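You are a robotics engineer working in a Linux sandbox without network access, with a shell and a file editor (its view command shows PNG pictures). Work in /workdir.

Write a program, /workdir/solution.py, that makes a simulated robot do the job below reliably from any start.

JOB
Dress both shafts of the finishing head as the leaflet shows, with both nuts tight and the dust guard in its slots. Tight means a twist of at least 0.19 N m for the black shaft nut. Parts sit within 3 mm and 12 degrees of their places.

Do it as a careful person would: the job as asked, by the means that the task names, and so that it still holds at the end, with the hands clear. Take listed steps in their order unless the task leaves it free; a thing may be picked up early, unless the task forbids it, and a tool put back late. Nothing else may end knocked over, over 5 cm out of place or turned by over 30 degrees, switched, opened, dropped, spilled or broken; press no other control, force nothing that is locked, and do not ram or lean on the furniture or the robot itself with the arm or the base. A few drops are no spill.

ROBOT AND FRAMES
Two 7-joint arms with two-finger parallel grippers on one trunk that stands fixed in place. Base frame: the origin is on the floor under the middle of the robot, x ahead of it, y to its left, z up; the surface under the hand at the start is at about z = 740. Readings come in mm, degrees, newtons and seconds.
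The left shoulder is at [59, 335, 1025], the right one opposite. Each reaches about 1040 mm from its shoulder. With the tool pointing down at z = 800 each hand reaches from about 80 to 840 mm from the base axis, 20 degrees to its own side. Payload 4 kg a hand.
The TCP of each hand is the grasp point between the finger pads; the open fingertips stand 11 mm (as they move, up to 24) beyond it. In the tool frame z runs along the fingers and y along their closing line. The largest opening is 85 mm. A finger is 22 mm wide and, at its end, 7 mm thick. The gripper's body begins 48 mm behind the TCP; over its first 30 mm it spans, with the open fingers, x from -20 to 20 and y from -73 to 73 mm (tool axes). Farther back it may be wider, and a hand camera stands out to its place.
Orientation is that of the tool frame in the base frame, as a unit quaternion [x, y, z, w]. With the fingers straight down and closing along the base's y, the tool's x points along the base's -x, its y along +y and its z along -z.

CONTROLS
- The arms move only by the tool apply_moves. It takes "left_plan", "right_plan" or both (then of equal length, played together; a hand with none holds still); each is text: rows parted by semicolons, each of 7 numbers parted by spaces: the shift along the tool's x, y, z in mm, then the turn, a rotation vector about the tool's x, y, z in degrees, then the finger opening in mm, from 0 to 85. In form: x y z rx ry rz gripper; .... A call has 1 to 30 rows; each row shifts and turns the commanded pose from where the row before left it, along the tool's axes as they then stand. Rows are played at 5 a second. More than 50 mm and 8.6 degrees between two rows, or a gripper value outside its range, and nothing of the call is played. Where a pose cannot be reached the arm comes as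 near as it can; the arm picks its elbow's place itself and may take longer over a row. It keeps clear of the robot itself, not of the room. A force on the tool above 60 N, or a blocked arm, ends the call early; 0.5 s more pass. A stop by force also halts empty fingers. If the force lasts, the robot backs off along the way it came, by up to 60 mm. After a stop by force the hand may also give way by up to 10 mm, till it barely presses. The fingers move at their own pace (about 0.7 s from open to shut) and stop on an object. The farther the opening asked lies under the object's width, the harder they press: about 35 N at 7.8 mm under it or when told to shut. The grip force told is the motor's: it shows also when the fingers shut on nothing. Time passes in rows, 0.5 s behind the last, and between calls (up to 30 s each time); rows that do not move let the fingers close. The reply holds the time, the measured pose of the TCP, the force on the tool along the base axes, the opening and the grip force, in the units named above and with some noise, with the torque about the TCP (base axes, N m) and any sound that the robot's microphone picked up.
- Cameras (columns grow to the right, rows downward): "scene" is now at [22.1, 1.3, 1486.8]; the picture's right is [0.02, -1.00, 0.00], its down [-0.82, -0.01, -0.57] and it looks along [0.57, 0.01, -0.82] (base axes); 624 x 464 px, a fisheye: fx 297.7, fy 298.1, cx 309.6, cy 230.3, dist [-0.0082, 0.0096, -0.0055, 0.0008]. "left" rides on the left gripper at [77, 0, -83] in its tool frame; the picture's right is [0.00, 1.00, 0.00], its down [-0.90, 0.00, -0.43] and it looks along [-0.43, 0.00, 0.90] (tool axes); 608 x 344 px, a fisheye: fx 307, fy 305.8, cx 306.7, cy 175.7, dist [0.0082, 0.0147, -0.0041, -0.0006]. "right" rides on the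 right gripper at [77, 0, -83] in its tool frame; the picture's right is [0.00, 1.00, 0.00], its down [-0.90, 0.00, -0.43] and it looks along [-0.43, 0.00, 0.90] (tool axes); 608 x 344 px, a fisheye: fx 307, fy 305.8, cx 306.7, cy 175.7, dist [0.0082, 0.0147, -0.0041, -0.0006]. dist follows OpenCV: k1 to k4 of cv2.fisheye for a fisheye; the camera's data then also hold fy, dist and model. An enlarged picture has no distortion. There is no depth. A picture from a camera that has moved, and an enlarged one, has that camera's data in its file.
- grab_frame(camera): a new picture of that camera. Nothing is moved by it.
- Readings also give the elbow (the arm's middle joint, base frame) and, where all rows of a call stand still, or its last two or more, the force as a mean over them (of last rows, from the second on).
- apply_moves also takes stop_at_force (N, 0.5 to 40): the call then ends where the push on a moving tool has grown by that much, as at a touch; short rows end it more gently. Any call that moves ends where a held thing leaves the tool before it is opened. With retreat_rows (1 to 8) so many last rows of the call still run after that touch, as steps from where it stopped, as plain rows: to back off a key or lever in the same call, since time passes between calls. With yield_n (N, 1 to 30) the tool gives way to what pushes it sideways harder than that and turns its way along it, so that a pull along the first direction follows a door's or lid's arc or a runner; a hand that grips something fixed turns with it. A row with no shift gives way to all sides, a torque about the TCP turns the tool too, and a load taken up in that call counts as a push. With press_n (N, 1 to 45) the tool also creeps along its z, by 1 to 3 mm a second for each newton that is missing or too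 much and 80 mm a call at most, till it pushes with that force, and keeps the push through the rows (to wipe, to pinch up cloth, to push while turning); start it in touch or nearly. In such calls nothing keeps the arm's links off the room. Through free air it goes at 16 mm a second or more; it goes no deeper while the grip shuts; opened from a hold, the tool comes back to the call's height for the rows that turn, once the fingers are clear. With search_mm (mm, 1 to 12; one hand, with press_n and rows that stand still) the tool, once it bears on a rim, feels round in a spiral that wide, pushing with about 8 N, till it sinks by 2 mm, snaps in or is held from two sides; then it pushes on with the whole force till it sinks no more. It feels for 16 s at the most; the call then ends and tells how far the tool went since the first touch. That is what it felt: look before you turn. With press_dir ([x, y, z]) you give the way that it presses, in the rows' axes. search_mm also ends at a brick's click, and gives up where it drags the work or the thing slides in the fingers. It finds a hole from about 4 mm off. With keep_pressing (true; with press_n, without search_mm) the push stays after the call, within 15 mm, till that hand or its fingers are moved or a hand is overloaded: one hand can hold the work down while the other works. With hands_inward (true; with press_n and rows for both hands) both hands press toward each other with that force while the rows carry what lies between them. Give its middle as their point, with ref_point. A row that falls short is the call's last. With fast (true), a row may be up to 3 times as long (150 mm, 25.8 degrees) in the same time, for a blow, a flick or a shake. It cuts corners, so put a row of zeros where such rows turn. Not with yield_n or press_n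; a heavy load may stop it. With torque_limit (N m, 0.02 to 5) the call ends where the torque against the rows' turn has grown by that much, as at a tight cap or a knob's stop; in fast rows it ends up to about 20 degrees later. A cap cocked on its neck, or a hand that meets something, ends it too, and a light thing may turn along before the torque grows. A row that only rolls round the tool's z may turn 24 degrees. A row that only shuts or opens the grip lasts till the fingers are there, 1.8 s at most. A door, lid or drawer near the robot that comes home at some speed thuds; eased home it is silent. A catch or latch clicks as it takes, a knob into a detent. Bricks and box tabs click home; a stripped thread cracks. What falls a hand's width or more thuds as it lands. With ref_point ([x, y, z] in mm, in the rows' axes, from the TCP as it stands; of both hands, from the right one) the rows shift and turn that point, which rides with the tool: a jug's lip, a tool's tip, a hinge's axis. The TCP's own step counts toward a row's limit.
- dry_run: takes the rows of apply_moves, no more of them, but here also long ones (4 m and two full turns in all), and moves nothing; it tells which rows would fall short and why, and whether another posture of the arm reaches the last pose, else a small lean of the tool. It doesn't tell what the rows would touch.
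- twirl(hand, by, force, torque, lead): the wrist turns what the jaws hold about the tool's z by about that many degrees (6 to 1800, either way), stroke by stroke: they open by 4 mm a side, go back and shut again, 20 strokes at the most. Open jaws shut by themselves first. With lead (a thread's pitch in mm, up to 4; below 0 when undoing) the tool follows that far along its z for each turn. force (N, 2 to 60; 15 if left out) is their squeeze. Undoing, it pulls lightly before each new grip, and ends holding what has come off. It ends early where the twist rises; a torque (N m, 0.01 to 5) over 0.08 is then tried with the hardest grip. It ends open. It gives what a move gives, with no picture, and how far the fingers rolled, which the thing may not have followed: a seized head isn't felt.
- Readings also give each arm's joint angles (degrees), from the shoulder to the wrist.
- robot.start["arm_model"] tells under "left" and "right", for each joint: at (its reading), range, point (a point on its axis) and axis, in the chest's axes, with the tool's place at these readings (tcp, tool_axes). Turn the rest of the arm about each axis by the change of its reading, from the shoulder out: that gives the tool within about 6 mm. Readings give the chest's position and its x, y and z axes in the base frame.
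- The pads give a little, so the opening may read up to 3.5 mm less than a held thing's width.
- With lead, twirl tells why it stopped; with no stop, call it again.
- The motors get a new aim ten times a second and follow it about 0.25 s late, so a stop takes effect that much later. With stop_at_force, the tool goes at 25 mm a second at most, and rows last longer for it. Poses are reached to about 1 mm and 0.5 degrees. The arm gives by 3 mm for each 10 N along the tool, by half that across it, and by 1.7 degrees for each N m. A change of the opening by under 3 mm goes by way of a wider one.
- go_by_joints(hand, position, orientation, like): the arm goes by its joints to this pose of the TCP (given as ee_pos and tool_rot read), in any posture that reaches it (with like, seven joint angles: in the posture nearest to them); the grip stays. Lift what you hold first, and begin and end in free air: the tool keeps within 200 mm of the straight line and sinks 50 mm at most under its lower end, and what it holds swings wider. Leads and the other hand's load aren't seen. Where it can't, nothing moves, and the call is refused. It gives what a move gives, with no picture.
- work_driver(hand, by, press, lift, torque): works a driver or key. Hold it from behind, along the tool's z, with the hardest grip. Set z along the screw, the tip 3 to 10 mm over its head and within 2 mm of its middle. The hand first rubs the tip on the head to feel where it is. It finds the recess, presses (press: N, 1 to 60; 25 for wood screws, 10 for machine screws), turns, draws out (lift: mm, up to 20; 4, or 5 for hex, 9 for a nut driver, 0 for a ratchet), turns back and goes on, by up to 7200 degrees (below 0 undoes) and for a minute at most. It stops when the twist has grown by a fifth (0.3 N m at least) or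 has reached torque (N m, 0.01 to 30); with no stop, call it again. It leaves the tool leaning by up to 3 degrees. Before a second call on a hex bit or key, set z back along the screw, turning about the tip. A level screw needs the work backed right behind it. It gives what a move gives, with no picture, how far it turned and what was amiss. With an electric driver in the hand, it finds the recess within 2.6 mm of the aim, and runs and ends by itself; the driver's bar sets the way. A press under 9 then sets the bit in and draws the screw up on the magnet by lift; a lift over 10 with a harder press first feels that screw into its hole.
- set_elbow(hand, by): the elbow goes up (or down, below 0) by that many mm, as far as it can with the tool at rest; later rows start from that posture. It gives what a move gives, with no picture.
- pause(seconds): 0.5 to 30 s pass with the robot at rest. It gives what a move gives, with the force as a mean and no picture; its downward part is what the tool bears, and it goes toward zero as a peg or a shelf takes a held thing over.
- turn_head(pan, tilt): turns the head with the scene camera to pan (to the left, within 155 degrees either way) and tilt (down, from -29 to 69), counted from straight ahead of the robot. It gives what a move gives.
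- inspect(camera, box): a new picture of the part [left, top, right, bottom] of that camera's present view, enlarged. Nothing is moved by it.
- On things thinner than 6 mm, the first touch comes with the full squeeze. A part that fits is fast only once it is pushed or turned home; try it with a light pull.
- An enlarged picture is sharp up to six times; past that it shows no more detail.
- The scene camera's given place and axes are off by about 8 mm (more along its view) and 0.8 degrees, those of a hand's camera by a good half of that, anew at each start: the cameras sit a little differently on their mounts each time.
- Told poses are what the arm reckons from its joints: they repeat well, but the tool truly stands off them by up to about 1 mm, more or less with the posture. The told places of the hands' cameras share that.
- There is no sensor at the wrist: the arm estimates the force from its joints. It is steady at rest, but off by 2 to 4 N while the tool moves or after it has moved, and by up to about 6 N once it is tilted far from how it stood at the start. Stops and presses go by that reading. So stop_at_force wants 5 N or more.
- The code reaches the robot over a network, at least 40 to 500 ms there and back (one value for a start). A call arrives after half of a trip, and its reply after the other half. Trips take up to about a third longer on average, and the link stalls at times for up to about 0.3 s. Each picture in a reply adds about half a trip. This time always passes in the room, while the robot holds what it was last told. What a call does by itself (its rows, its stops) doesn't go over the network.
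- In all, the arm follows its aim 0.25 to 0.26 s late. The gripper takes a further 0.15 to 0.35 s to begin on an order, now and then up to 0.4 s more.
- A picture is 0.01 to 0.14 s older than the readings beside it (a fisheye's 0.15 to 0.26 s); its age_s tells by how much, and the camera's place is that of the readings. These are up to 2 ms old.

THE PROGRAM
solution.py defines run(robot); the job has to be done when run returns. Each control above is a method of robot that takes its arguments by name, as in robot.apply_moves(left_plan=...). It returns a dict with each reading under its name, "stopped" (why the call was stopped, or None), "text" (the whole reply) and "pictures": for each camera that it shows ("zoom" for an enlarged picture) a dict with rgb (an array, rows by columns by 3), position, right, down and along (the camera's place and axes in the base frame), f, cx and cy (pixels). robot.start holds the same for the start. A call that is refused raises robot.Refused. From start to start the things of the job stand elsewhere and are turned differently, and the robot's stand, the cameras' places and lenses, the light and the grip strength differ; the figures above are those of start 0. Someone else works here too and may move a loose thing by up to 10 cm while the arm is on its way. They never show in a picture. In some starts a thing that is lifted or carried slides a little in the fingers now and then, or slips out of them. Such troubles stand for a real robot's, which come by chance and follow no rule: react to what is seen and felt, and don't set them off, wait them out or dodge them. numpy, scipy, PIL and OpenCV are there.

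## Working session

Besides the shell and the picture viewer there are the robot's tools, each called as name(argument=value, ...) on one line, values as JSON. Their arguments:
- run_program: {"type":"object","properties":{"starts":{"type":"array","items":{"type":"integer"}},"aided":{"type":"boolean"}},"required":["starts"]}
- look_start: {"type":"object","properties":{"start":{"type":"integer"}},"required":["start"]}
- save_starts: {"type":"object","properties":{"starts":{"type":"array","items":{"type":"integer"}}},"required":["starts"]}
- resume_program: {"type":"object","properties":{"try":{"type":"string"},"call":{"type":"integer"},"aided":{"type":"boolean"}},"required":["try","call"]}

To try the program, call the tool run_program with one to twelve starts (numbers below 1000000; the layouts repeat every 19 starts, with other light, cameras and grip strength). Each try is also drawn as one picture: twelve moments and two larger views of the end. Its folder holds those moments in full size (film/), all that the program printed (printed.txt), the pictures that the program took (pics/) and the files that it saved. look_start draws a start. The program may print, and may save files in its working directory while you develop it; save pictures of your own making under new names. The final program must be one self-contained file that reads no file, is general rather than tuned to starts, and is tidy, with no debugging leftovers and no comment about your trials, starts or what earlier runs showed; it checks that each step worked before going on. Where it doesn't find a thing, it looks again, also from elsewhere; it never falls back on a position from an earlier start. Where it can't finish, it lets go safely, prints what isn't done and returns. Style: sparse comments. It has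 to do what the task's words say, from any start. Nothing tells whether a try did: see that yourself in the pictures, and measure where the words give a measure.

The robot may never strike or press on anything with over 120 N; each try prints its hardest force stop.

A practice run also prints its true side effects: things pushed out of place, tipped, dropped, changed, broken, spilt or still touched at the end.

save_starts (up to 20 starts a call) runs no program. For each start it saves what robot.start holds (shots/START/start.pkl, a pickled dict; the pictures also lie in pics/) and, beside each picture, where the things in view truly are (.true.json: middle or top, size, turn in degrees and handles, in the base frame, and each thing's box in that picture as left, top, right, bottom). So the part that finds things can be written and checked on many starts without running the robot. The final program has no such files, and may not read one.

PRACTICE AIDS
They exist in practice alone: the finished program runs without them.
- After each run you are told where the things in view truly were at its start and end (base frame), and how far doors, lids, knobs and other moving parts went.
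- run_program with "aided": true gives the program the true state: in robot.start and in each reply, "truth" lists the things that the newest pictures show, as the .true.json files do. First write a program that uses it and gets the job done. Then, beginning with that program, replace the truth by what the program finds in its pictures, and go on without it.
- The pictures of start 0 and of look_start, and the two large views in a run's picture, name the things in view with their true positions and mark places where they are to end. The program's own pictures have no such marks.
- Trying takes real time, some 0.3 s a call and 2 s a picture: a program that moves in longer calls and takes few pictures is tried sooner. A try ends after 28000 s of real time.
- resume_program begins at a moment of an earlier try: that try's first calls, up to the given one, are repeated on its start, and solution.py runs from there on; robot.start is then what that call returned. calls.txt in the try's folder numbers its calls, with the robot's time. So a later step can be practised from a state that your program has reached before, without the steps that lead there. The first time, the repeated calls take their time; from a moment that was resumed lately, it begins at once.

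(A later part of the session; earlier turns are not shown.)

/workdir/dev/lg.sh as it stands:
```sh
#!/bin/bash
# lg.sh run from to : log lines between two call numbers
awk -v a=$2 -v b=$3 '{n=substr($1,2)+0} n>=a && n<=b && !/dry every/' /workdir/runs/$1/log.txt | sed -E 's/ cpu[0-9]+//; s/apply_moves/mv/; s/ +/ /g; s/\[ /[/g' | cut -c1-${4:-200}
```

View /workdir/runs/030_start1/film.png

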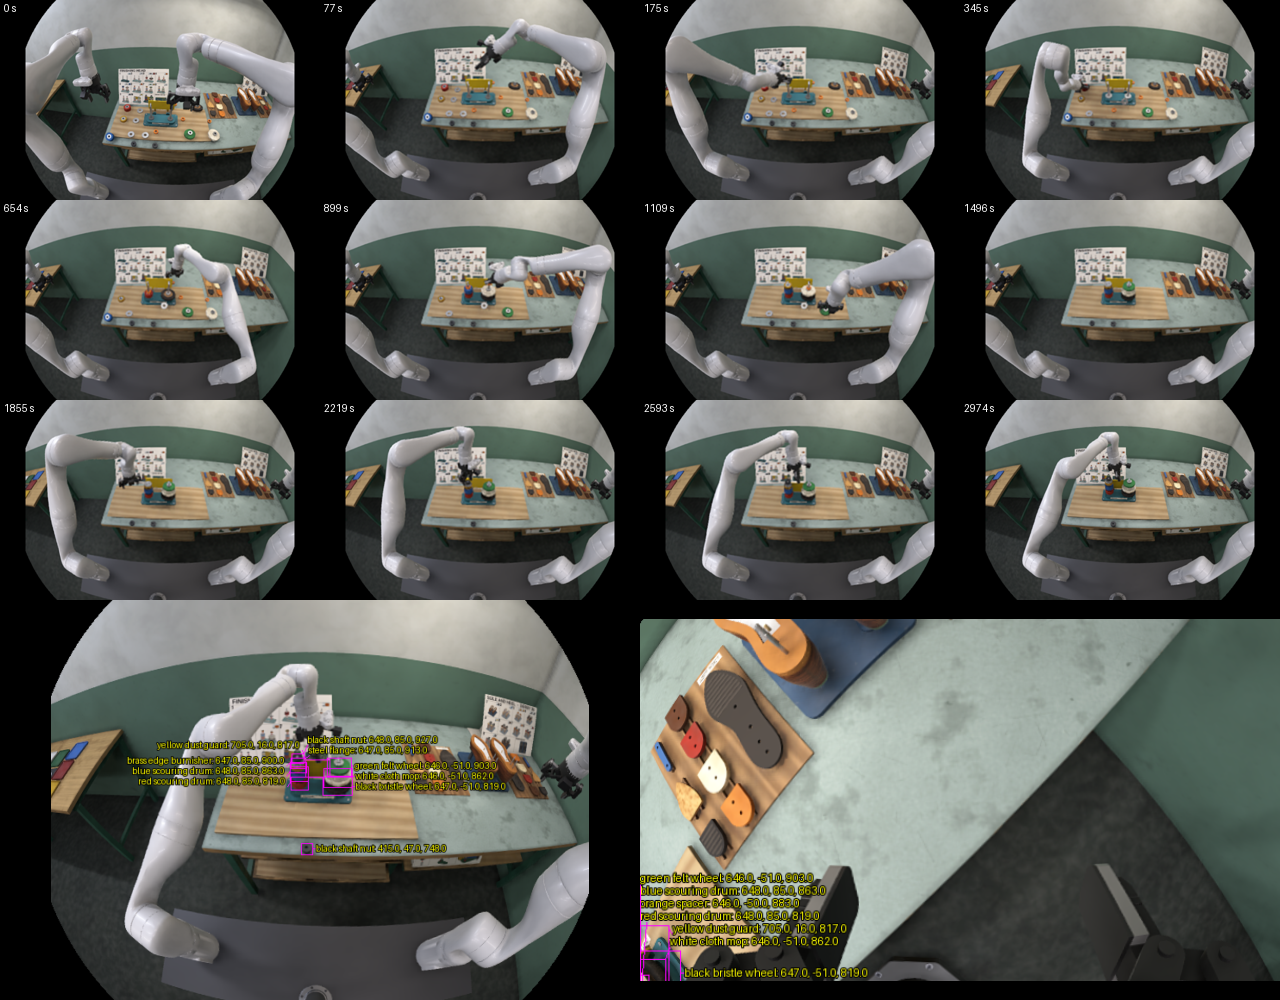

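```bash
cd /workdir; bash dev/lg.sh 030_start1 1505 1620 215 | head -90
```

```text
[1505 2664s p243] go_by_joints l [-185. 700.3 330.3] F [1.3 1.5 2.4] w 14.0 0.0 j [-46 14 1 89 -2 52 3] 
[1506 2664s p244] guard [59. -3.3 9.9] [-0. 0.5 0.1] guess [59. 0. 9.] 0.93
[1508 2670s p244] mv l [59.1 -2.9 159.2] F [-0.5 3.4 1.9] w 36.0 0.1 j [7 58 -34 47 10 71 63] 
[1510 2674s p244] mv l {'stop_at_force': 7} [59.3 -3.6 119.2] F [-0.1 2.8 0.8] w 36.0 0.1 j [7 60 -33 50 11 66 63] 
[1511 2675s p244] mv l [59.3 -3.6 119.1] F [0. 3.4 0.8] w 4.8 33.7 j [7 60 -33 50 11 66 63] 
[1512 2677s p244] mv l [59.3 -4. 140. ] F [-1.3 2.3 0.2] w 4.8 34.2 j [7 59 -33 49 10 69 63] 
[1513 2678s p244] mv l [59. 0.2 148.1] F [-1.2 2.6 -0.6] w 4.8 33.4 j [7 58 -33 48 10 70 63] 
[1515 2679s p245] guard [58.4 4. 39. ] [0. 0.4 0.2] guess [58.4 -0.1 38.8] 0.88
[1516 2680s p245] mv l [59.1 -4.3 143.5] F [0.6 3.8 0.4] w 4.8 33.6 j [7 58 -33 49 10 68 63] 
[1517 2682s p245] mv l {'stop_at_force': 6} [58.9 -4.8 136.8] F [-0.2 2.5 2.3] w 4.8 33.6 j [7 59 -33 50 11 68 63] stopped in row 4 (left hand): the force on the tool changed by as much as w
[1518 2687s p245] mv l {'press_n': 8, 'press_dir': [-0.3413, 0.0021, 0.9399], 'search_mm': 3} [58.8 -3.8 119. ] F [-0.7 3.7 1.4] w 4.8 33.6 j [7 60 -33 52 11 65 63] stopped in row 2 (left hand): it sank and bears ag
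[1519 2688s p245] mv l [58.8 -3.7 118.9] F [-1.3 2.7 -0.3] w 14.0 0.0 j [7 60 -33 52 11 65 63] 
[1520 2689s p245] mv l [59.2 -3.8 159.2] F [-0.6 2.5 1.1] w 14.0 0.1 j [7 58 -33 48 10 70 63] 
[1522 2691s p245] mv l [58.7 -4.3 319.8] F [-0.8 0.9 2.9] w 14.0 0.1 j [16 58 -32 13 10 101 62] 
[1523 2696s p245] go_by_joints l [-185.4 700.8 330.1] F [-0.2 2.4 -0.3] w 14.0 0.1 j [-46 14 2 89 -2 52 4] 
[1524 2696s p246] guard [59. 3.5 10. ] [-0.2 0.3 -0.1] guess [59. 0. 9.] 0.94
[1526 2702s p246] mv l [60.1 2.9 158.7] F [-0.5 1.6 2.1] w 36.0 0.0 j [14 60 -31 38 18 81 58] 
[1528 2705s p246] mv l {'stop_at_force': 7} [58.9 3.7 117.7] F [-1.3 3.1 1.9] w 36.0 0.2 j [12 62 -32 44 20 74 57] 
[1529 2706s p246] mv l [58.7 3.6 118.6] F [-0.1 2.1 1.7] w 4.8 33.3 j [12 62 -32 44 20 75 57] 
[1530 2708s p246] mv l [59. 2.9 138.3] F [-0.2 0.3 0.4] w 4.8 33.4 j [13 61 -32 42 20 77 57] 
[1531 2709s p246] mv l [59.1 -0.4 146.1] F [-1.2 0.4 -0.9] w 4.8 33.4 j [13 61 -32 40 20 79 57] 
[1533 2710s p247] guard [59. -3.2 37.4] [-0. 0.1 0.2] guess [59. 0. 37.6] 0.87
[1534 2712s p247] mv l [58.5 3. 142.2] F [-0.7 0.7 1. ] w 4.8 33.8 j [13 60 -32 42 20 78 57] 
[1535 2713s p247] mv l {'stop_at_force': 6} [58.8 2.3 136.8] F [-0.3 2.6 1.5] w 4.8 33.1 j [13 61 -32 42 20 77 57] stopped in row 4 (left hand): the force on the tool changed by as much as w
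[1536 2719s p247] mv l {'press_n': 8, 'press_dir': [-0.171, 0.0017, 0.9853], 'search_mm': 3} [60.3 3.8 118.8] F [-1.8 1.5 2. ] w 4.8 33.8 j [13 62 -32 42 20 76 58] stopped in row 2 (left hand): it sank and bears aga
[1537 2720s p247] mv l [60.3 3.8 118.9] F [-1.8 1.5 2.4] w 14.0 0.0 j [13 62 -32 42 20 76 58] 
[1538 2721s p247] mv l [60.1 3.1 158.9] F [0.6 1.8 2.1] w 14.0 0.0 j [14 61 -32 38 19 82 58] 
[1540 2724s p247] mv l [-11.2 39.3 340.6] F [-1. 1.5 0.3] w 14.0 0.0 j [12 45 -34 37 15 98 57] 
[1541 2727s p247] go_by_joints l [-185.4 700.3 330.4] F [-1.2 1.8 1.2] w 14.0 0.0 j [-46 14 2 89 -2 52 4] 
[1542 2727s p248] guard [59. 3. 10.1] [-0. 0.7 0. ] guess [59. 0. 9.] 0.94
[1544 2733s p248] mv l [58.5 2.8 157. ] F [0.9 2.4 2.9] w 36.0 0.0 j [14 60 -31 39 18 80 58] 
[1546 2737s p248] mv l {'stop_at_force': 7} [59.1 3.2 117.7] F [-1.4 4.2 2.7] w 36.0 0.1 j [13 62 -31 44 18 75 58] 
[1547 2738s p248] mv l [59.1 3.3 118. ] F [-1.4 4. 2.1] w 4.8 34.1 j [13 62 -31 44 18 75 58] 
[1548 2740s p248] mv l [59.8 3.2 138.1] F [-0.2 3.3 0.7] w 4.8 33.9 j [13 61 -31 41 18 77 58] 
[1549 2741s p248] mv l [60. 0.5 145.6] F [-1. 4.2 0.6] w 4.8 33.4 j [14 61 -31 40 18 79 58] 
[1551 2742s p249] guard None None guess [59.9 1. 37.3] None
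[1552 2743s p249] mv l [59. -0.2 142. ] F [-1.5 2.7 0.5] w 4.8 33.5 j [14 61 -31 40 18 78 58] 
[1553 2744s p249] mv l {'stop_at_force': 6} [59.5 0.6 139.6] F [1.2 2.7 0.6] w 4.8 33.6 j [14 61 -30 41 18 78 58] stopped in row 3 (left hand): the force on the tool changed by as much as w
[1554 2762s p249] mv l {'press_n': 8, 'press_dir': [-0.1736, 0.0, 0.9848], 'search_mm': 3} [58.6 4.4 137.9] F [-1.2 -1.3 8.5] w 4.8 33.6 j [13 60 -30 43 17 76 58] the left tool went since the first touch: [-1.9, 3.3
[1555 2762s p249] mv l [59.4 4. 137.7] F [-1.7 1.5 -0.8] w 5.2 33.9 j [14 61 -30 40 17 79 60] 
[1557 2764s p250] guard None None guess [58.2 4.1 29.8] None
[1558 2765s p250] mv l [59. 1.9 142.7] F [-1. 6. -0.1] w 4.8 33.2 j [14 60 -29 41 18 78 58] 
[1559 2766s p250] mv l {'stop_at_force': 6} [59.8 1.1 138.6] F [1.1 5.2 0.3] w 4.8 33.9 j [14 60 -29 42 18 77 58] stopped in row 3 (left hand): the force on the tool changed by as much as w
[1560 2784s p250] mv l {'press_n': 8, 'press_dir': [-0.1736, 0.0, 0.9848], 'search_mm': 3} [59.5 5.6 137.5] F [-1. -6.8 8.7] w 4.8 33.9 j [13 60 -30 44 16 75 59] the left tool went since the first touch: [-0.7, 3.6,
[1561 2784s p250] mv l [59.2 5.4 137.6] F [-0.2 -3. 0.7] w 5.2 33.7 j [14 60 -29 41 16 78 60] 
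[1563 2786s p251] guard None None guess [58.9 5.9 29.3] None
[1564 2788s p251] mv l [60.7 4.3 144. ] F [1.1 3.4 0.4] w 5.2 33.7 j [14 60 -29 40 17 79 59] 
[1565 2789s p251] mv l {'stop_at_force': 6} [61. 3.8 137. ] F [0. -0.1 1.2] w 5.2 33.6 j [14 61 -28 41 17 78 59] stopped in row 4 (left hand): the force on the tool changed by as much as w
[1566 2806s p251] mv l {'press_n': 8, 'press_dir': [-0.1736, 0.0, 0.9848], 'search_mm': 3} [62.8 4.2 135.9] F [-3.8 -1. 10. ] w 5.2 33.8 j [14 61 -28 40 16 78 60] the left tool went since the first touch: [1.9, 0.4,
[1567 2808s p251] mv l [61.3 5.4 139.2] F [0.3 3.8 0.6] w 5.2 33.9 j [14 60 -28 41 16 78 59] 
[1569 2809s p252] guard None None guess [61.5 5.9 31.2] None
[1570 2810s p252] mv l [58.5 2.2 141.3] F [0.9 5.7 -1. ] w 4.8 33.3 j [15 60 -28 40 16 78 59] 
[1571 2812s p252] mv l {'stop_at_force': 6} [58.9 1.8 137. ] F [0.4 5.6 2.4] w 4.8 33.5 j [15 60 -28 42 16 77 59] stopped in row 4 (left hand): the force on the tool changed by as much as w
[1572 2822s p252] mv l {'press_n': 8, 'press_dir': [-0.1736, 0.0, 0.9848], 'search_mm': 3} [55.5 3.5 135.8] F [0.9 4.9 1.5] w 5.2 33.5 j [13 59 -28 45 15 74 59] stopped in row 2 (left hand): it sank and bears again,
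[1572 2822s p252] TROUBLE the dust guard does not go into its slots
[1573 2824s p252] mv l [95.1 -1.5 136.3] F [-17.1 5.7 -6.9] w 4.8 33.6 j [19 73 -26 11 16 95 65] 
[1575 2825s p253] guard None None guess [92.3 -0.4 28. ] None
[1576 2827s p253] mv l [98. -1.7 136.5] F [-28.2 4. -2. ] w 5.2 33.7 j [20 74 -26 8 16 96 66] 
[1577 2828s p253] mv l {'stop_at_force': 6} [95.6 -1.8 136.4] F [-7.6 4. 2. ] w 5.2 33.5 j [19 72 -26 13 15 94 65] stopped in row 5 (left hand): the force on the tool changed by as much as w
[1578 2836s p253] mv l {'press_n': 8, 'press_dir': [-0.1736, 0.0, 0.9848], 'search_mm': 3} [87.4 -1.1 135.8] F [0.7 -1.3 9.6] w 5.2 34.0 j [17 67 -26 25 15 86 64] the left tool went since the first touch: [-8.0, 0.7
[1579 2837s p253] mv l [96.5 0.2 135.8] F [-15.1 2.7 2.2] w 5.2 33.8 j [19 73 -26 11 15 95 66] 
[1581 2838s p254] guard None None guess [93.1 0.2 27.6] None
[1582 2840s p254] mv l [98.4 0. 135.9] F [-28. 4.8 -3.1] w 5.2 33.6 j [19 73 -25 10 15 96 65] 
[1583 2841s p254] mv l {'stop_at_force': 6} [95.8 -0.4 136.2] F [-7.7 5.1 2.8] w 5.2 33.9 j [19 73 -25 12 15 95 65] stopped in row 3 (left hand): the force on the tool changed by as much as w
[1584 2858s p254] mv l {'press_n': 8, 'press_dir': [-0.1736, 0.0, 0.9848], 'search_mm': 3} [90.3 0.3 135.1] F [0.7 -1.6 9.1] w 5.2 33.7 j [17 68 -25 23 14 88 65] the left tool went since the first touch: [-5.2, 0.6,
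[1585 2859s p254] mv l [96.8 0.2 135.4] F [-14.3 3.4 -1. ] w 4.8 33.6 j [19 73 -25 11 14 95 66] 
[1587 2861s p255] guard None None guess [93. 0.4 27.2] None
[1588 2862s p255] mv l [98.2 -0.5 135.4] F [-26. 5.2 -1.2] w 5.2 33.6 j [20 74 -24 9 14 96 66] 
[1589 2863s p255] mv l {'stop_at_force': 6} [95.9 -0.6 135.3] F [-7. 4.9 2.1] w 4.8 33.8 j [19 73 -24 11 14 95 66] stopped in row 3 (left hand): the force on the tool changed by as much as w
[1590 2881s p255] mv l {'press_n': 8, 'press_dir': [-0.1736, 0.0, 0.9848], 'search_mm': 3} [89.8 0.4 134.7] F [0.6 -1.9 6.4] w 5.2 33.6 j [17 68 -24 24 13 87 65] the left tool went since the first touch: [-5.7, 1.0,
[1591 2882s p255] mv l [96.7 0.3 134.7] F [-15.1 3.2 -1.1] w 5.2 34.0 j [19 73 -24 11 13 95 65] 
[1593 2883s p256] guard None None guess [93.2 0.8 26.5] None
[1594 2885s p256] mv l [98. -0.1 134.9] F [-28.1 4.3 -2.2] w 5.2 33.5 j [20 74 -23 9 13 96 66] 
[1595 2886s p256] mv l {'stop_at_force': 6} [95.7 -0.3 135.1] F [-6.3 3.4 1.9] w 5.2 33.5 j [19 72 -23 12 13 95 65] stopped in row 4 (left hand): the force on the tool changed by as much as w
[1596 2903s p256] mv l {'press_n': 8, 'press_dir': [-0.1736, 0.0, 0.9848], 'search_mm': 3} [92.9 0.8 134.5] F [-1.6 -4.5 7.7] w 5.2 33.4 j [17 68 -23 23 12 87 64] the left tool went since the first touch: [-2.8, 1.1
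[1596 2903s p256] TROUBLE the dust guard does not go into its slots
[1596 2903s p256] GAVE UP the dust guard in its slots
[1597 2904s p256] mv l [97.1 0.5 134.7] F [-19.3 0.1 0.2] w 5.2 33.3 j [19 73 -23 10 12 96 66] 
[1599 2906s p257] guard None None guess [93.2 0.6 26.5] None
[1600 2907s p257] mv l [98.7 0.4 134.3] F [-28.9 2.9 -1.8] w 5.2 33.4 j [20 74 -22 8 12 97 66] 
[1601 2908s p257] mv l {'stop_at_force': 6} [96.2 0. 134.6] F [-6.8 4.2 3. ] w 4.8 33.8 j [20 73 -22 11 12 95 66] stopped in row 4 (left hand): the force on the tool changed by as much as w
[1602 2916s p257] mv l {'press_n': 8, 'press_dir': [-0.1736, 0.0, 0.9848], 'search_mm': 3} [88. -0.3 134.4] F [0.6 -1.2 6.4] w 5.2 33.4 j [18 68 -22 24 12 87 65] the left tool went since the first touch: [-7.8, -0.3
[1603 2917s p257] mv l [97. 0.9 134.7] F [-15.7 1.7 -0.6] w 5.2 33.7 j [20 74 -22 8 12 97 66] 
[1605 2918s p258] guard None None guess [93.2 1.8 26.5] None
[1606 2920s p258] mv l [98.9 0.6 134.5] F [-28.2 4.7 -0.9] w 5.2 34.0 j [20 73 -22 11 12 95 66] 
[1607 2921s p258] mv l {'stop_at_force': 6} [96.2 0.6 134.5] F [-7.9 5.9 1.9] w 4.8 33.6 j [19 72 -22 13 12 94 66] stopped in row 4 (left hand): the force on the tool changed by as much as w
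[1608 2938s p258] mv l {'press_n': 8, 'press_dir': [-0.1736, 0.0, 0.9848], 'search_mm': 3} [90.7 0.8 133.9] F [0.3 -2.3 6.4] w 5.2 34.1 j [18 68 -22 23 11 87 66] the left tool went since the first touch: [-5.4, 0.4,
[1609 2940s p258] mv l [97.5 0.5 134. ] F [-16.2 1.3 -1.8] w 5.2 33.7 j [20 74 -21 8 11 97 66] 
[1611 2941s p259] guard None None guess [93.5 1.4 25.9] None
[1612 2942s p259] mv l [98.3 0.4 133.9] F [-28.7 5.8 -2. ] w 5.2 33.9 j [19 72 -21 13 11 93 66] 
```

```bash
cd /workdir; wc -l src/*.py; cat src/h_job.py
```

```text
  126 src/a_geom.py
  219 src/b_models.py
  229 src/c_fit.py
  316 src/d_arm.py
  280 src/e_bench.py
  331 src/f_plan.py
  188 src/g_job.py
  312 src/h_job.py
 2001 total


# ---------------------------------------------------------------- the job

TIGHT = 0.32                        # N m
GUARD_OPENING = 36
SQUEEZE = 10                        # how far under a part's width the fingers are told to close


class Job(Worker):
    def __init__(self, robot):
        super().__init__(robot)
        self.left = [f'the {kind.name} on the {side} shaft' for step in STEPS for side, kind in zip(SIDES, step)]
        self.left.append('the dust guard in its slots')
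        self.offered = False        # whether the part in turn may be on its shaft

    def work(self):
        self.prepare()
        for step in STEPS:
            for side, kind in zip(SIDES, step):
                self.persist(self.fit, kind, side)
        self.persist(self.fit_guard)

    def persist(self, task, *arguments):
        """Try a task till it reports that it is done."""
        troubles = []
        for arm in self.arms:
            arm.setbacks = 0
        for _ in range(16):
            try:
                if task(*arguments):
                    self.left.pop(0)
                    return
            except Trouble as trouble:
                troubles.append(str(trouble))
                self.free_hands()
                if troubles.count(troubles[-1]) > 4:
                    raise
        raise Trouble('it took too many attempts')

    def fit(self, kind, side):
        """Make one move toward getting a part onto a shaft; whether it is now in its place."""
        seat = shaft(side, self.bench.seat(side))
        pose = self.inspect_shaft(kind, side) if self.offered else None
        if pose and kind is NUT:
            self.tighten(side, pose.p[2])
        elif pose is None or pose.p[2] > seat.p[2] + 3:
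            self.offered = pose is not None
            self.bring(self.bench.note(kind, pose, 1) if pose else self.choose(kind, side), side)
            return False
        self.bench.stacks[side].append(Part(kind, seat))
        self.offered = False
        return True

    def bring(self, part, side):
        plan = self.planner.plan(self.arms, [part], side)
        if plan is None:
            return self.drag(part, side)
        self.pick(plan)
        if plan.relay:
            self.set_down(plan.arm, side)
        else:
            self.offered = True
            self.thread(plan.arm, side)

    def choose(self, kind, side):
        """Find the handiest part of this kind, or one that was dropped, and look at it closely."""
        if not self.bench.loose(kind):
            self.search(kind)
        parts = [part for part in self.bench.loose(kind) if part.dropped] or self.bench.loose(kind)
        plan = self.planner.plan(self.arms, parts, side)
        part = plan.part if plan else parts[0]
        return self.examine(plan.arm if plan else self.nearest_arm(part.middle), part)

    def drag(self, part, side):
        plan = self.planner.drag(self.arms, part, side)
        if plan is None:
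            raise Trouble(f'the {part.kind.name} cannot be gripped where it lies')
        arm, arm.opening, way = plan
        self.travel(arm, [way])
        arm.glide(way[1].shifted(12 * UP), speed=0.6)
        arm.feel(way[1].shifted(-5 * UP), 5)
        arm.glide(arm.aim.shifted(1.5 * UP))
        for start, end in zip(way[1:3], way[2:4]):
            arm.feel(arm.aim.shifted(end.p - start.p), 12)
        arm.glide(arm.aim.shifted(60 * UP), speed=0.6)
        part.pose = part.pose.shifted(way[3].p - way[1].p)

    def pick(self, plan):
        arm, part, (above, near, grip) = plan.arm, plan.part, plan.approach
        width = 2 * part.kind.grip_radius
        arm.opening = min(85, width + SPARE)
        part.failed.append(grip)
        self.travel(arm, [plan.approach])
        arm.glide(near)
        if arm.feel(grip, 9) and arm.pose.gap(grip)[0] > 2.5:
            arm.glide(near, above)
            raise Trouble(f'the fingers met something on the way to the {part.kind.name}')
        arm.grip(width - SQUEEZE)
        if not arm.holds(width):
            arm.grip(width + SPARE)
            arm.glide(near, above)
            raise Trouble(f'the fingers missed the {part.kind.name}')
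        self.bench.parts.remove(part)
        arm.load = plan.load
        arm.glide(near, speed=0.3)
        arm.glide(above, speed=0.5)
        self.check_hold(arm, part.middle)

    def check_hold(self, arm, below=None):
        """Raise if the load has gone; it is then expected on the bench below."""
        kind = arm.load.kind
        if not arm.holds(2 * kind.grip_radius):
            below = arm.pose.p * [1, 1, 0] if below is None else below
            arm.load = None
            arm.grip(2 * kind.grip_radius + SPARE)
            self.bench.note(kind, Pose([*below[:2], 0]), 0.2).dropped = True
            raise Trouble(f'the {kind.name} slipped out of the fingers')

    def carry(self, arm, ways):
        """Bring the load to the start of one of these ways, so that the hand can follow the rest of it."""
        try:
            self.travel(arm, ([pose @ arm.load.held.inv() for pose in way] for way in ways))
        finally:
            self.check_hold(arm)

    def regard_load(self, arm):
        """See how the load sits in the fingers."""
        kind, expected = arm.load.kind, arm.pose @ arm.load.held
        view = arm.look_at(expected.out(kind.middle), kind.radius + 14)
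        fit, pose = find_held(view, kind, expected)
        self.check_hold(arm)
        if fit < 0.4:
            raise Trouble(f'the {kind.name} sits askew in the fingers')
        arm.load = Load(kind, arm.pose.inv() @ pose)

    def hover(self, arm, side):
        turns = range(0, 360, 10 if arm.load.kind.bore else 90)
        goals = self.planner.on_shaft(arm, arm.load, side, turns)
        self.carry(arm, ([lifted(goal, tip(side) + HOVER), goal] for _, goal in goals))

    def align(self, arm, side):
        """Set the load true to the shaft, just over its tip; returns the load's pose there."""
        self.regard_load(arm)
        kind, seen = arm.load.kind, arm.pose @ arm.load.held
        turn = bearing(seen.axes[:, 0] - np.cross(UP, seen.axes[:, 1]))
        start = shaft(side, tip(side) + 8) @ spin(turn if kind.bore else 90 * round(turn / 90))
        poses = [pose @ arm.load.held.inv() for pose in (lifted(start, tip(side) + HOVER), start)]
        if arm.follow(arm.joints, arm.aim, poses) is None:
            raise Trouble(f'the {kind.name} has turned too far in the fingers')
        arm.glide(*poses, speed=0.5)
        return start

    def thread(self, arm, side):
        """Slide the load down a shaft, a nut to the start of its thread, and let it go."""
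        kind = arm.load.kind
        self.hover(arm, side)
        for _ in range(4):
            low = self.planner.depth(arm.load, side, bearing(self.align(arm, side).axes[:, 0]))
            enough = low + 3.5 if kind is NUT else max(low + 1, min(low + 8, SQUARE_TOP[side] - 1.5))
            for force in (8, 12):
                if arm.level > low + 1.5 and arm.feel(arm.aim.shifted((low - arm.level) * UP), force):
                    if force < 12 and arm.level > enough:
                        arm.wiggle(7, 2.5)
            self.check_hold(arm)
            up = arm.aim.shifted((tip(side) + HOVER - arm.level) * UP)
            if arm.level < enough:
                arm.grip(2 * kind.grip_radius + SPARE)
                arm.load = None
                arm.glide(up, speed=0.7)
                return
            arm.glide(up, speed=0.4)
            arm.rest()
        raise Trouble(f'the {kind.name} does not go down the {side} shaft')

    def inspect_shaft(self, kind, side):
        """The pose of a part of this kind above a shaft's stack, or None."""
        seat, views = shaft(side, self.bench.seat(side)), []
        arm = self.nearest_arm(seat.p)
        arm.opening = 85
        for _ in range(3):
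            distance = max(190, tip(side) - seat.p[2] + 130)
            self.vantage(arm, seat.out(kind.middle), kind.radius / 2, distance, (28, 45), views)
            span = np.array([-1, 1]) * max(kind.radius, 40)
            views.append(arm.look(seat.out(grid(span, span, [0, 50 if not views else tip(side) - seat.p[2] + 40]))))
            fit, pose = find_on_shaft(views[-1], kind, seat, tip(side))
            if fit > 0.5:
                return pose
        return None

    def tighten(self, side, level):
        """Twirl the nut at this level down its stud till it is tight."""
        grip, seat = grip_pose(NUT, 0), shaft(side, self.bench.seat(side))
        ways = [[shaft(side, z) @ spin(turn) @ grip for z in (tip(side) + HOVER, level)] for turn in HEADINGS]
        arm = min(self.arms, key=lambda arm: min(arm.strain(way[0]) for way in ways) + 0.5 * arm.parked)
        arm.opening = 2 * NUT.radius + 18
        self.travel(arm, sorted(ways, key=lambda way: arm.strain(way[0])))
        try:
            for _ in range(8):
                arm.glide(shaft(side, level) @ spin(bearing(arm.aim.axes[:, 0])) @ grip, speed=0.4)
                tight = 'torque asked for' in arm.twirl(720, TIGHT)
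                arm.grip(arm.opening)
                fit, pose = find_on_shaft(arm.look_at(seat.p + 14 * UP, 40), NUT, seat, tip(side))
                if fit < 0.45:
                    break
                level = pose.p[2]
                if tight and level < seat.p[2] + 3.5:
                    return
                if tight:
                    arm.twirl(-180, 2 * TIGHT)
                    arm.grip(arm.opening)
        finally:
            arm.glide(lifted(arm.aim, tip(side) + HOVER + grip.p[2]))
        raise Trouble(f'the nut does not come tight on the {side} shaft')

    def set_down(self, arm, side):
        """Put the load on a free patch of the board."""
        kind = arm.load.kind
        self.carry(arm, ([goal.shifted(49 * UP), goal] for _, goal in self.planner.on_board(arm, arm.load, side)))
        arm.glide(arm.aim.shifted(-35 * UP), speed=0.6)
        arm.feel(arm.aim.shifted(-16 * UP), 7)
        self.bench.note(kind, arm.pose @ arm.load.held, 0.5)
        arm.grip(2 * kind.grip_radius + SPARE)
        arm.load = None
        arm.glide(arm.aim.shifted(60 * UP))

    def free_hands(self):
        """Put down what a hand still holds."""
        for arm in self.arms:
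            if arm.load and arm.load.kind is GUARD:
                self.stand_guard(arm, CLIPS)
            elif arm.load:
                self.set_down(arm, 'left' if arm.pose.p[1] > 0 else 'right')

    def finish(self):
        self.free_hands()
        for arm in self.arms:
            self.park(arm)

    def see_guard(self, guess, slack, arm=None):
        """Find the guard in the scene camera, past the shafts and the hand that holds it."""
        view = self.scene.look(guess.out(GUARD.middle + 1.3 * (GUARD.hull - GUARD.middle)))
        for hull in self.bench.shaft_hulls() + [corners(HOUSING)]:
            view.paint(view.open, hull)
        for *point, radius in hand_points(arm.opening) if arm else []:
            view.paint(view.open, arm.pose.out(point) + (radius + 5) * circle(1, 0, 8)[:, :3] @ view.camera.axes.T)
        return find_guard(view, guess, slack)

    def fit_guard(self):
        """Move the guard from where it stands to its slots; whether it was found there."""
        for arm in self.arms:
            self.park(arm)
        guard = self.bench.guard
        for guess in (guard.pose, SLOTS, CLIPS):
            if pose := self.see_guard(guess, (0.5, 10, 10, 3, 3, 0.5)):
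                guard.pose = pose
                break
        else:
            raise Trouble('the dust guard is not to be seen')
        if np.linalg.norm(guard.pose.out(GUARD.hull) - SLOTS.out(GUARD.hull), axis=1)[:4].max() < 3:
            return True
        self.stand_guard(self.take_guard(), SLOTS)
        return False

    def take_guard(self):
        hand = hand_points(GUARD_OPENING)
        for _, (arm, load, way) in islice(self.planner.guard_plans(self.arms), 25):
            if any(self.planner.descents(arm, way, hand)):
                break
        else:
            raise Trouble('the dust guard is out of reach')
        arm.opening = GUARD_OPENING
        self.travel(arm, [way])
        if arm.feel(way[1], 7) and arm.pose.gap(way[1])[0] > 3:
            arm.glide(way[0])
            raise Trouble('the fingers met something on the way to the dust guard')
        arm.grip(0)
        if arm.reading('width') < 1:
            arm.grip(GUARD_OPENING)
            arm.glide(way[0])
            raise Trouble('the fingers missed the dust guard')
        arm.load = load
        arm.glide(way[2], speed=0.2)
        return arm

    def stand_guard(self, arm, place):
        """Lower the held guard with its tabs into the slots or the clips, and let go."""
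        for _ in range(4):
            arm.glide(lifted(place, SLOT_Z + 10) @ arm.load.held.inv(), speed=0.3)
            arm.rest()
            if seen := self.see_guard(arm.pose @ arm.load.held, (0.3, 10, 5, 3, 0.2, 0.2), arm):
                arm.load = Load(GUARD, arm.pose.inv() @ seen)
            arm.glide(lifted(place, SLOT_Z + 6) @ arm.load.held.inv(), speed=0.3)
            if arm.feel(place.shifted(-UP) @ arm.load.held.inv(), 6) and arm.level > place.p[2] + 3:
                arm.wiggle(8, 3)
            if arm.level < place.p[2] + 3:
                break
        else:
            raise Trouble('the dust guard does not go into its slots')
        arm.grip(2 * GUARD.grip_radius + SPARE)
        arm.load, self.bench.guard.pose = None, place
        arm.glide(arm.aim.shifted(40 * UP), speed=0.5)


def run(robot):
    job = Job(robot)
    for stage in (job.work, job.finish):
        try:
            stage()
        except Trouble as trouble:
            print(f'Stopped because {trouble}.')
    print('Not done: ' + '; '.join(job.left) + '.' if job.left else 'The finishing head is dressed.')
```

```bash
cd /workdir; cat src/g_job.py
```

```text
# ---------------------------------------------------------------- moving and looking

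# Views of the head for calibrating a hand camera: turn toward the arm's side, lean, place of the camera.
HEAD_VIEWS = [(25, 40, (-20, 30, 330)), (0, 20, (-90, 70, 350)), (-40, 40, (0, 0, 330)), (-75, 30, (-30, 40, 340)),
              (0, 55, (-70, 0, 330)), (50, 30, (0, -20, 340)), (-20, 45, (-40, 50, 340)), (-55, 20, (20, 0, 360)),
              (10, 10, (-40, 30, 370))]
SWEEP = [(170, -110), (170, 110), (110, -290), (110, 290), (-100, -290), (-100, 290), (-130, -100), (-130, 100),
         (0, -190), (0, 190), (260, -250), (0, -420)]


class Worker:
    """Both arms and the head, and what they know of the bench."""

    def __init__(self, robot):
        self.link = Link(robot)
        self.scene = Eye(self.link, 'scene')
        self.arms = [Arm(self.link, side) for side in SIDES]
        self.bench = Bench()
        self.planner = Planner(self.bench)

    def travel(self, arm, ways, skip=None):
        """Bring the hand to the start of one of these ways, in a posture that serves for the rest of it."""
        for other in self.arms:
            if other is not arm:
                self.park(other)
        ways, shape = list(islice(ways, 12)), arm.shape()
        for _ in range(4):
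            for way in ways if arm.load else ways[:3]:
                legs = self.planner.route(arm, way, shape, skip)
                if legs and arm.reaches(legs + way[1:]):
                    return self.arrive(arm, legs)
            descents = (descent for way in ways for descent in islice(self.planner.descents(arm, way, shape, skip), 2))
            refused = []
            for posture, legs in islice(descents, 4):
                self.rise(arm)
                if arm.hop(legs[0], posture):
                    return self.arrive(arm, legs[1:])
                refused.append(posture)
            if not refused:
                break
            arm.unwind(refused[0])
        arm.setbacks += 1.5
        raise Trouble(f'the {arm.name} arm finds no clear way')

    @staticmethod
    def arrive(arm, legs):
        reply = arm.glide(*legs, speed=0.7 if arm.load else 1)
        arm.rest()
        if reply['stopped'] or arm.pose.gap(legs[-1])[0] > 8:
            raise Trouble(f'the {arm.name} arm did not arrive: {reply["stopped"]}')

    def rise(self, arm):
        for _ in range(4):
            if arm.aim.p[2] > HOP_Z - 5:
                return
            ways = filter(arm.reaches, self.planner.exits(arm, arm.aim, HOP_Z, arm.shape(), None))
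            arm.glide(*next(ways, [lifted(arm.aim, HOP_Z)]), speed=0.7 if arm.load else 1)
        raise Trouble(f'the {arm.name} arm does not get up from the bench')

    def park(self, arm):
        spot = Pose([430, arm.sign * 720, BENCH_Z + HOP_Z + 10], attitude(arm.sign * 45, 25))
        pose, posture = arm.frame.inv() @ spot, arm.chain.postures(spot, np.zeros(7))[0]
        for _ in range(4):
            if arm.parked:
                return
            self.rise(arm)
            if not arm.hop(pose, posture):
                arm.unwind(posture)
            arm.parked = arm.aim.gap(pose)[0] < 150
        raise Trouble(f'the {arm.name} arm finds no way aside')

    def prepare(self):
        """Clear the view, find the head, the leaflet, the guard and the parts, and calibrate the hand cameras."""
        for arm in self.arms:
            arm.glide(lifted(arm.aim, BENCH_Z + HOP_Z + 10))
            self.park(arm)
        self.find_station()
        for arm in self.arms:
            arm.frame = self.scene.frame
        for arm in self.arms:
            self.calibrate(arm)
        self.survey()

    def scene_views(self):
        return [self.scene.look(grid([-220, 230], [y - 190, y + 190], [TABLE_Z])) for y in (230, 0, -230)]

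    def find_station(self):
        for pan, tilt in ((0, 55), (0, 48), (-15, 52), (15, 52), (0, 62)):
            self.link('turn_head', pan=pan, tilt=tilt)
            self.scene.frame = Pose()
            head = find_head(self.scene.glance())
            if head is None:
                continue
            self.link('turn_head', pan=bearing(head), tilt=bearing([np.hypot(*head[:2]) - 20, 733]))
            self.scene.frame = Pose(head)
            self.scene.glance()
            views = self.scene_views()
            found = match(views[1], station_outline, [spin(turn) for turn in (-3, 0, 3)], 60, 0.5)[0]
            found = refine(views, station_outline, found, converge(6, 0.4, 14), (30, 30, 20, 2, 2, 5))
            if np.mean([support(view, station_outline, found) for view in views]) < 0.5:
                continue
            self.scene.frame = self.scene.frame @ found
            guard = find_guard(self.scene.look(CLIPS.out(1.5 * GUARD.hull)), CLIPS, (1, 10, 0.5, 0.5, 5, 1))
            self.bench.guard = Part(GUARD, guard)
            self.bench.leaflet = find_leaflet(self.scene.look(grid([170, 330], [-150, 400], [TABLE_Z, 300])))
            if guard and self.bench.leaflet:
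                return
        raise Trouble('the finishing head, its guard or its leaflet is not to be seen')

    def calibrate(self, arm):
        """Fit the head's place and the camera's mount together to views from several sides."""
        views, out = [], bearing(-arm.shoulder)
        arm.frame = Pose(arm.frame.p, rot([0, 0, bearing(arm.frame.axes[:, 0])]))
        for turn, lean, place in HEAD_VIEWS:
            axes = attitude(out + arm.sign * turn, lean)
            try:
                self.travel(arm, [[Pose(np.multiply(place, [1, arm.sign, 1]) - axes @ arm.lens.p, axes)]])
            except Trouble:
                continue
            views.append(arm.look(np.vstack([grid([-25, 70], [-95, 95], [30]), grid([-12, 12], [-80, 80], [190])])))
            for seed in views if len(views) >= 5 else []:
                head, good = fit_head(views, seed)
                if good >= 5 or good == 4 and len(views) > 6:
                    arm.frame, arm.mount = arm.frame @ head, seed.mount
                    return
        raise Trouble(f'the {arm.name} hand camera does not make out the finishing head')

    def survey(self):
        for arm in self.arms:
            self.park(arm)
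        self.scene.glance()
        for view in self.scene_views():
            self.bench.survey(view)

    def vantage(self, arm, target, radius, distance, slants, taken=(), skip=None):
        """Bring the hand's camera to where it sees target."""
        self.travel(arm, ([pose] for pose in self.planner.sights(arm, target, radius, distance, slants, taken, skip)))

    def nearest_arm(self, point):
        """The arm that reaches a point with the least strain."""
        def strain(arm, lean):
            out = bearing(point - arm.shoulder)
            poses = [Pose(point + 80 * UP, attitude(out + turn, lean)) for turn in range(-90, 91, 30)]
            return min(arm.setbacks + lean / 3, *map(arm.strain, poses))
        return min(self.arms, key=lambda arm: strain(arm, 35) + strain(arm, 15) / 3 + 0.3 * arm.parked)

    def search(self, kind):
        """Look from the head, then with the hands from place to place, till a part of this kind is found."""
        def found():
            return any(part.credit > 0.4 for part in self.bench.loose(kind))

        self.survey()
        for x, y in SWEEP:
            if found():
                return
            spot = np.array([x, y, 0.0])
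            arm = self.nearest_arm(spot)
            try:
                self.vantage(arm, spot, 50, 250, (0, 20))
            except Trouble:
                continue
            self.bench.survey(arm.look_at(spot, 150))
        if not found():
            raise Trouble(f'no {kind.name} is to be found')

    def examine(self, arm, part):
        """Look at a part and its neighbours, then at the part from a second side; the part as it now lies."""
        kind, arm.opening = part.kind, 85
        self.vantage(arm, part.middle, kind.radius, 230, (20, 35), skip=part)
        views = [arm.look_at(part.middle, 120)]
        seen = [other for other in self.bench.survey(views[0]) if other.kind is kind]
        if seen and part not in seen:
            part = min(seen, key=lambda other: np.linalg.norm(other.middle - part.middle))
        self.vantage(arm, part.middle, kind.radius, 150 + kind.radius, (0, 25), views, part)
        views.append(arm.look_at(part.middle, kind.radius + 35))
        credit, pose = identify(views, colour_mask(views[1], kind), kind, part.middle, 22, 0.7)
        if credit < 0.4:
            if part in self.bench.parts:
                self.bench.parts.remove(part)
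            raise Trouble(f'the {kind.name} is not where it was')
        flat = angle_between(pose.z, UP) < 1
        part.credit, pose = settle(views, kind, pose, FLAT_SLACK if flat else (4, 4, 4, 20, 20, 20))
        part.pose = grounded(kind, pose)
        if part not in self.bench.parts:
            self.bench.parts.append(part)
        return part
```

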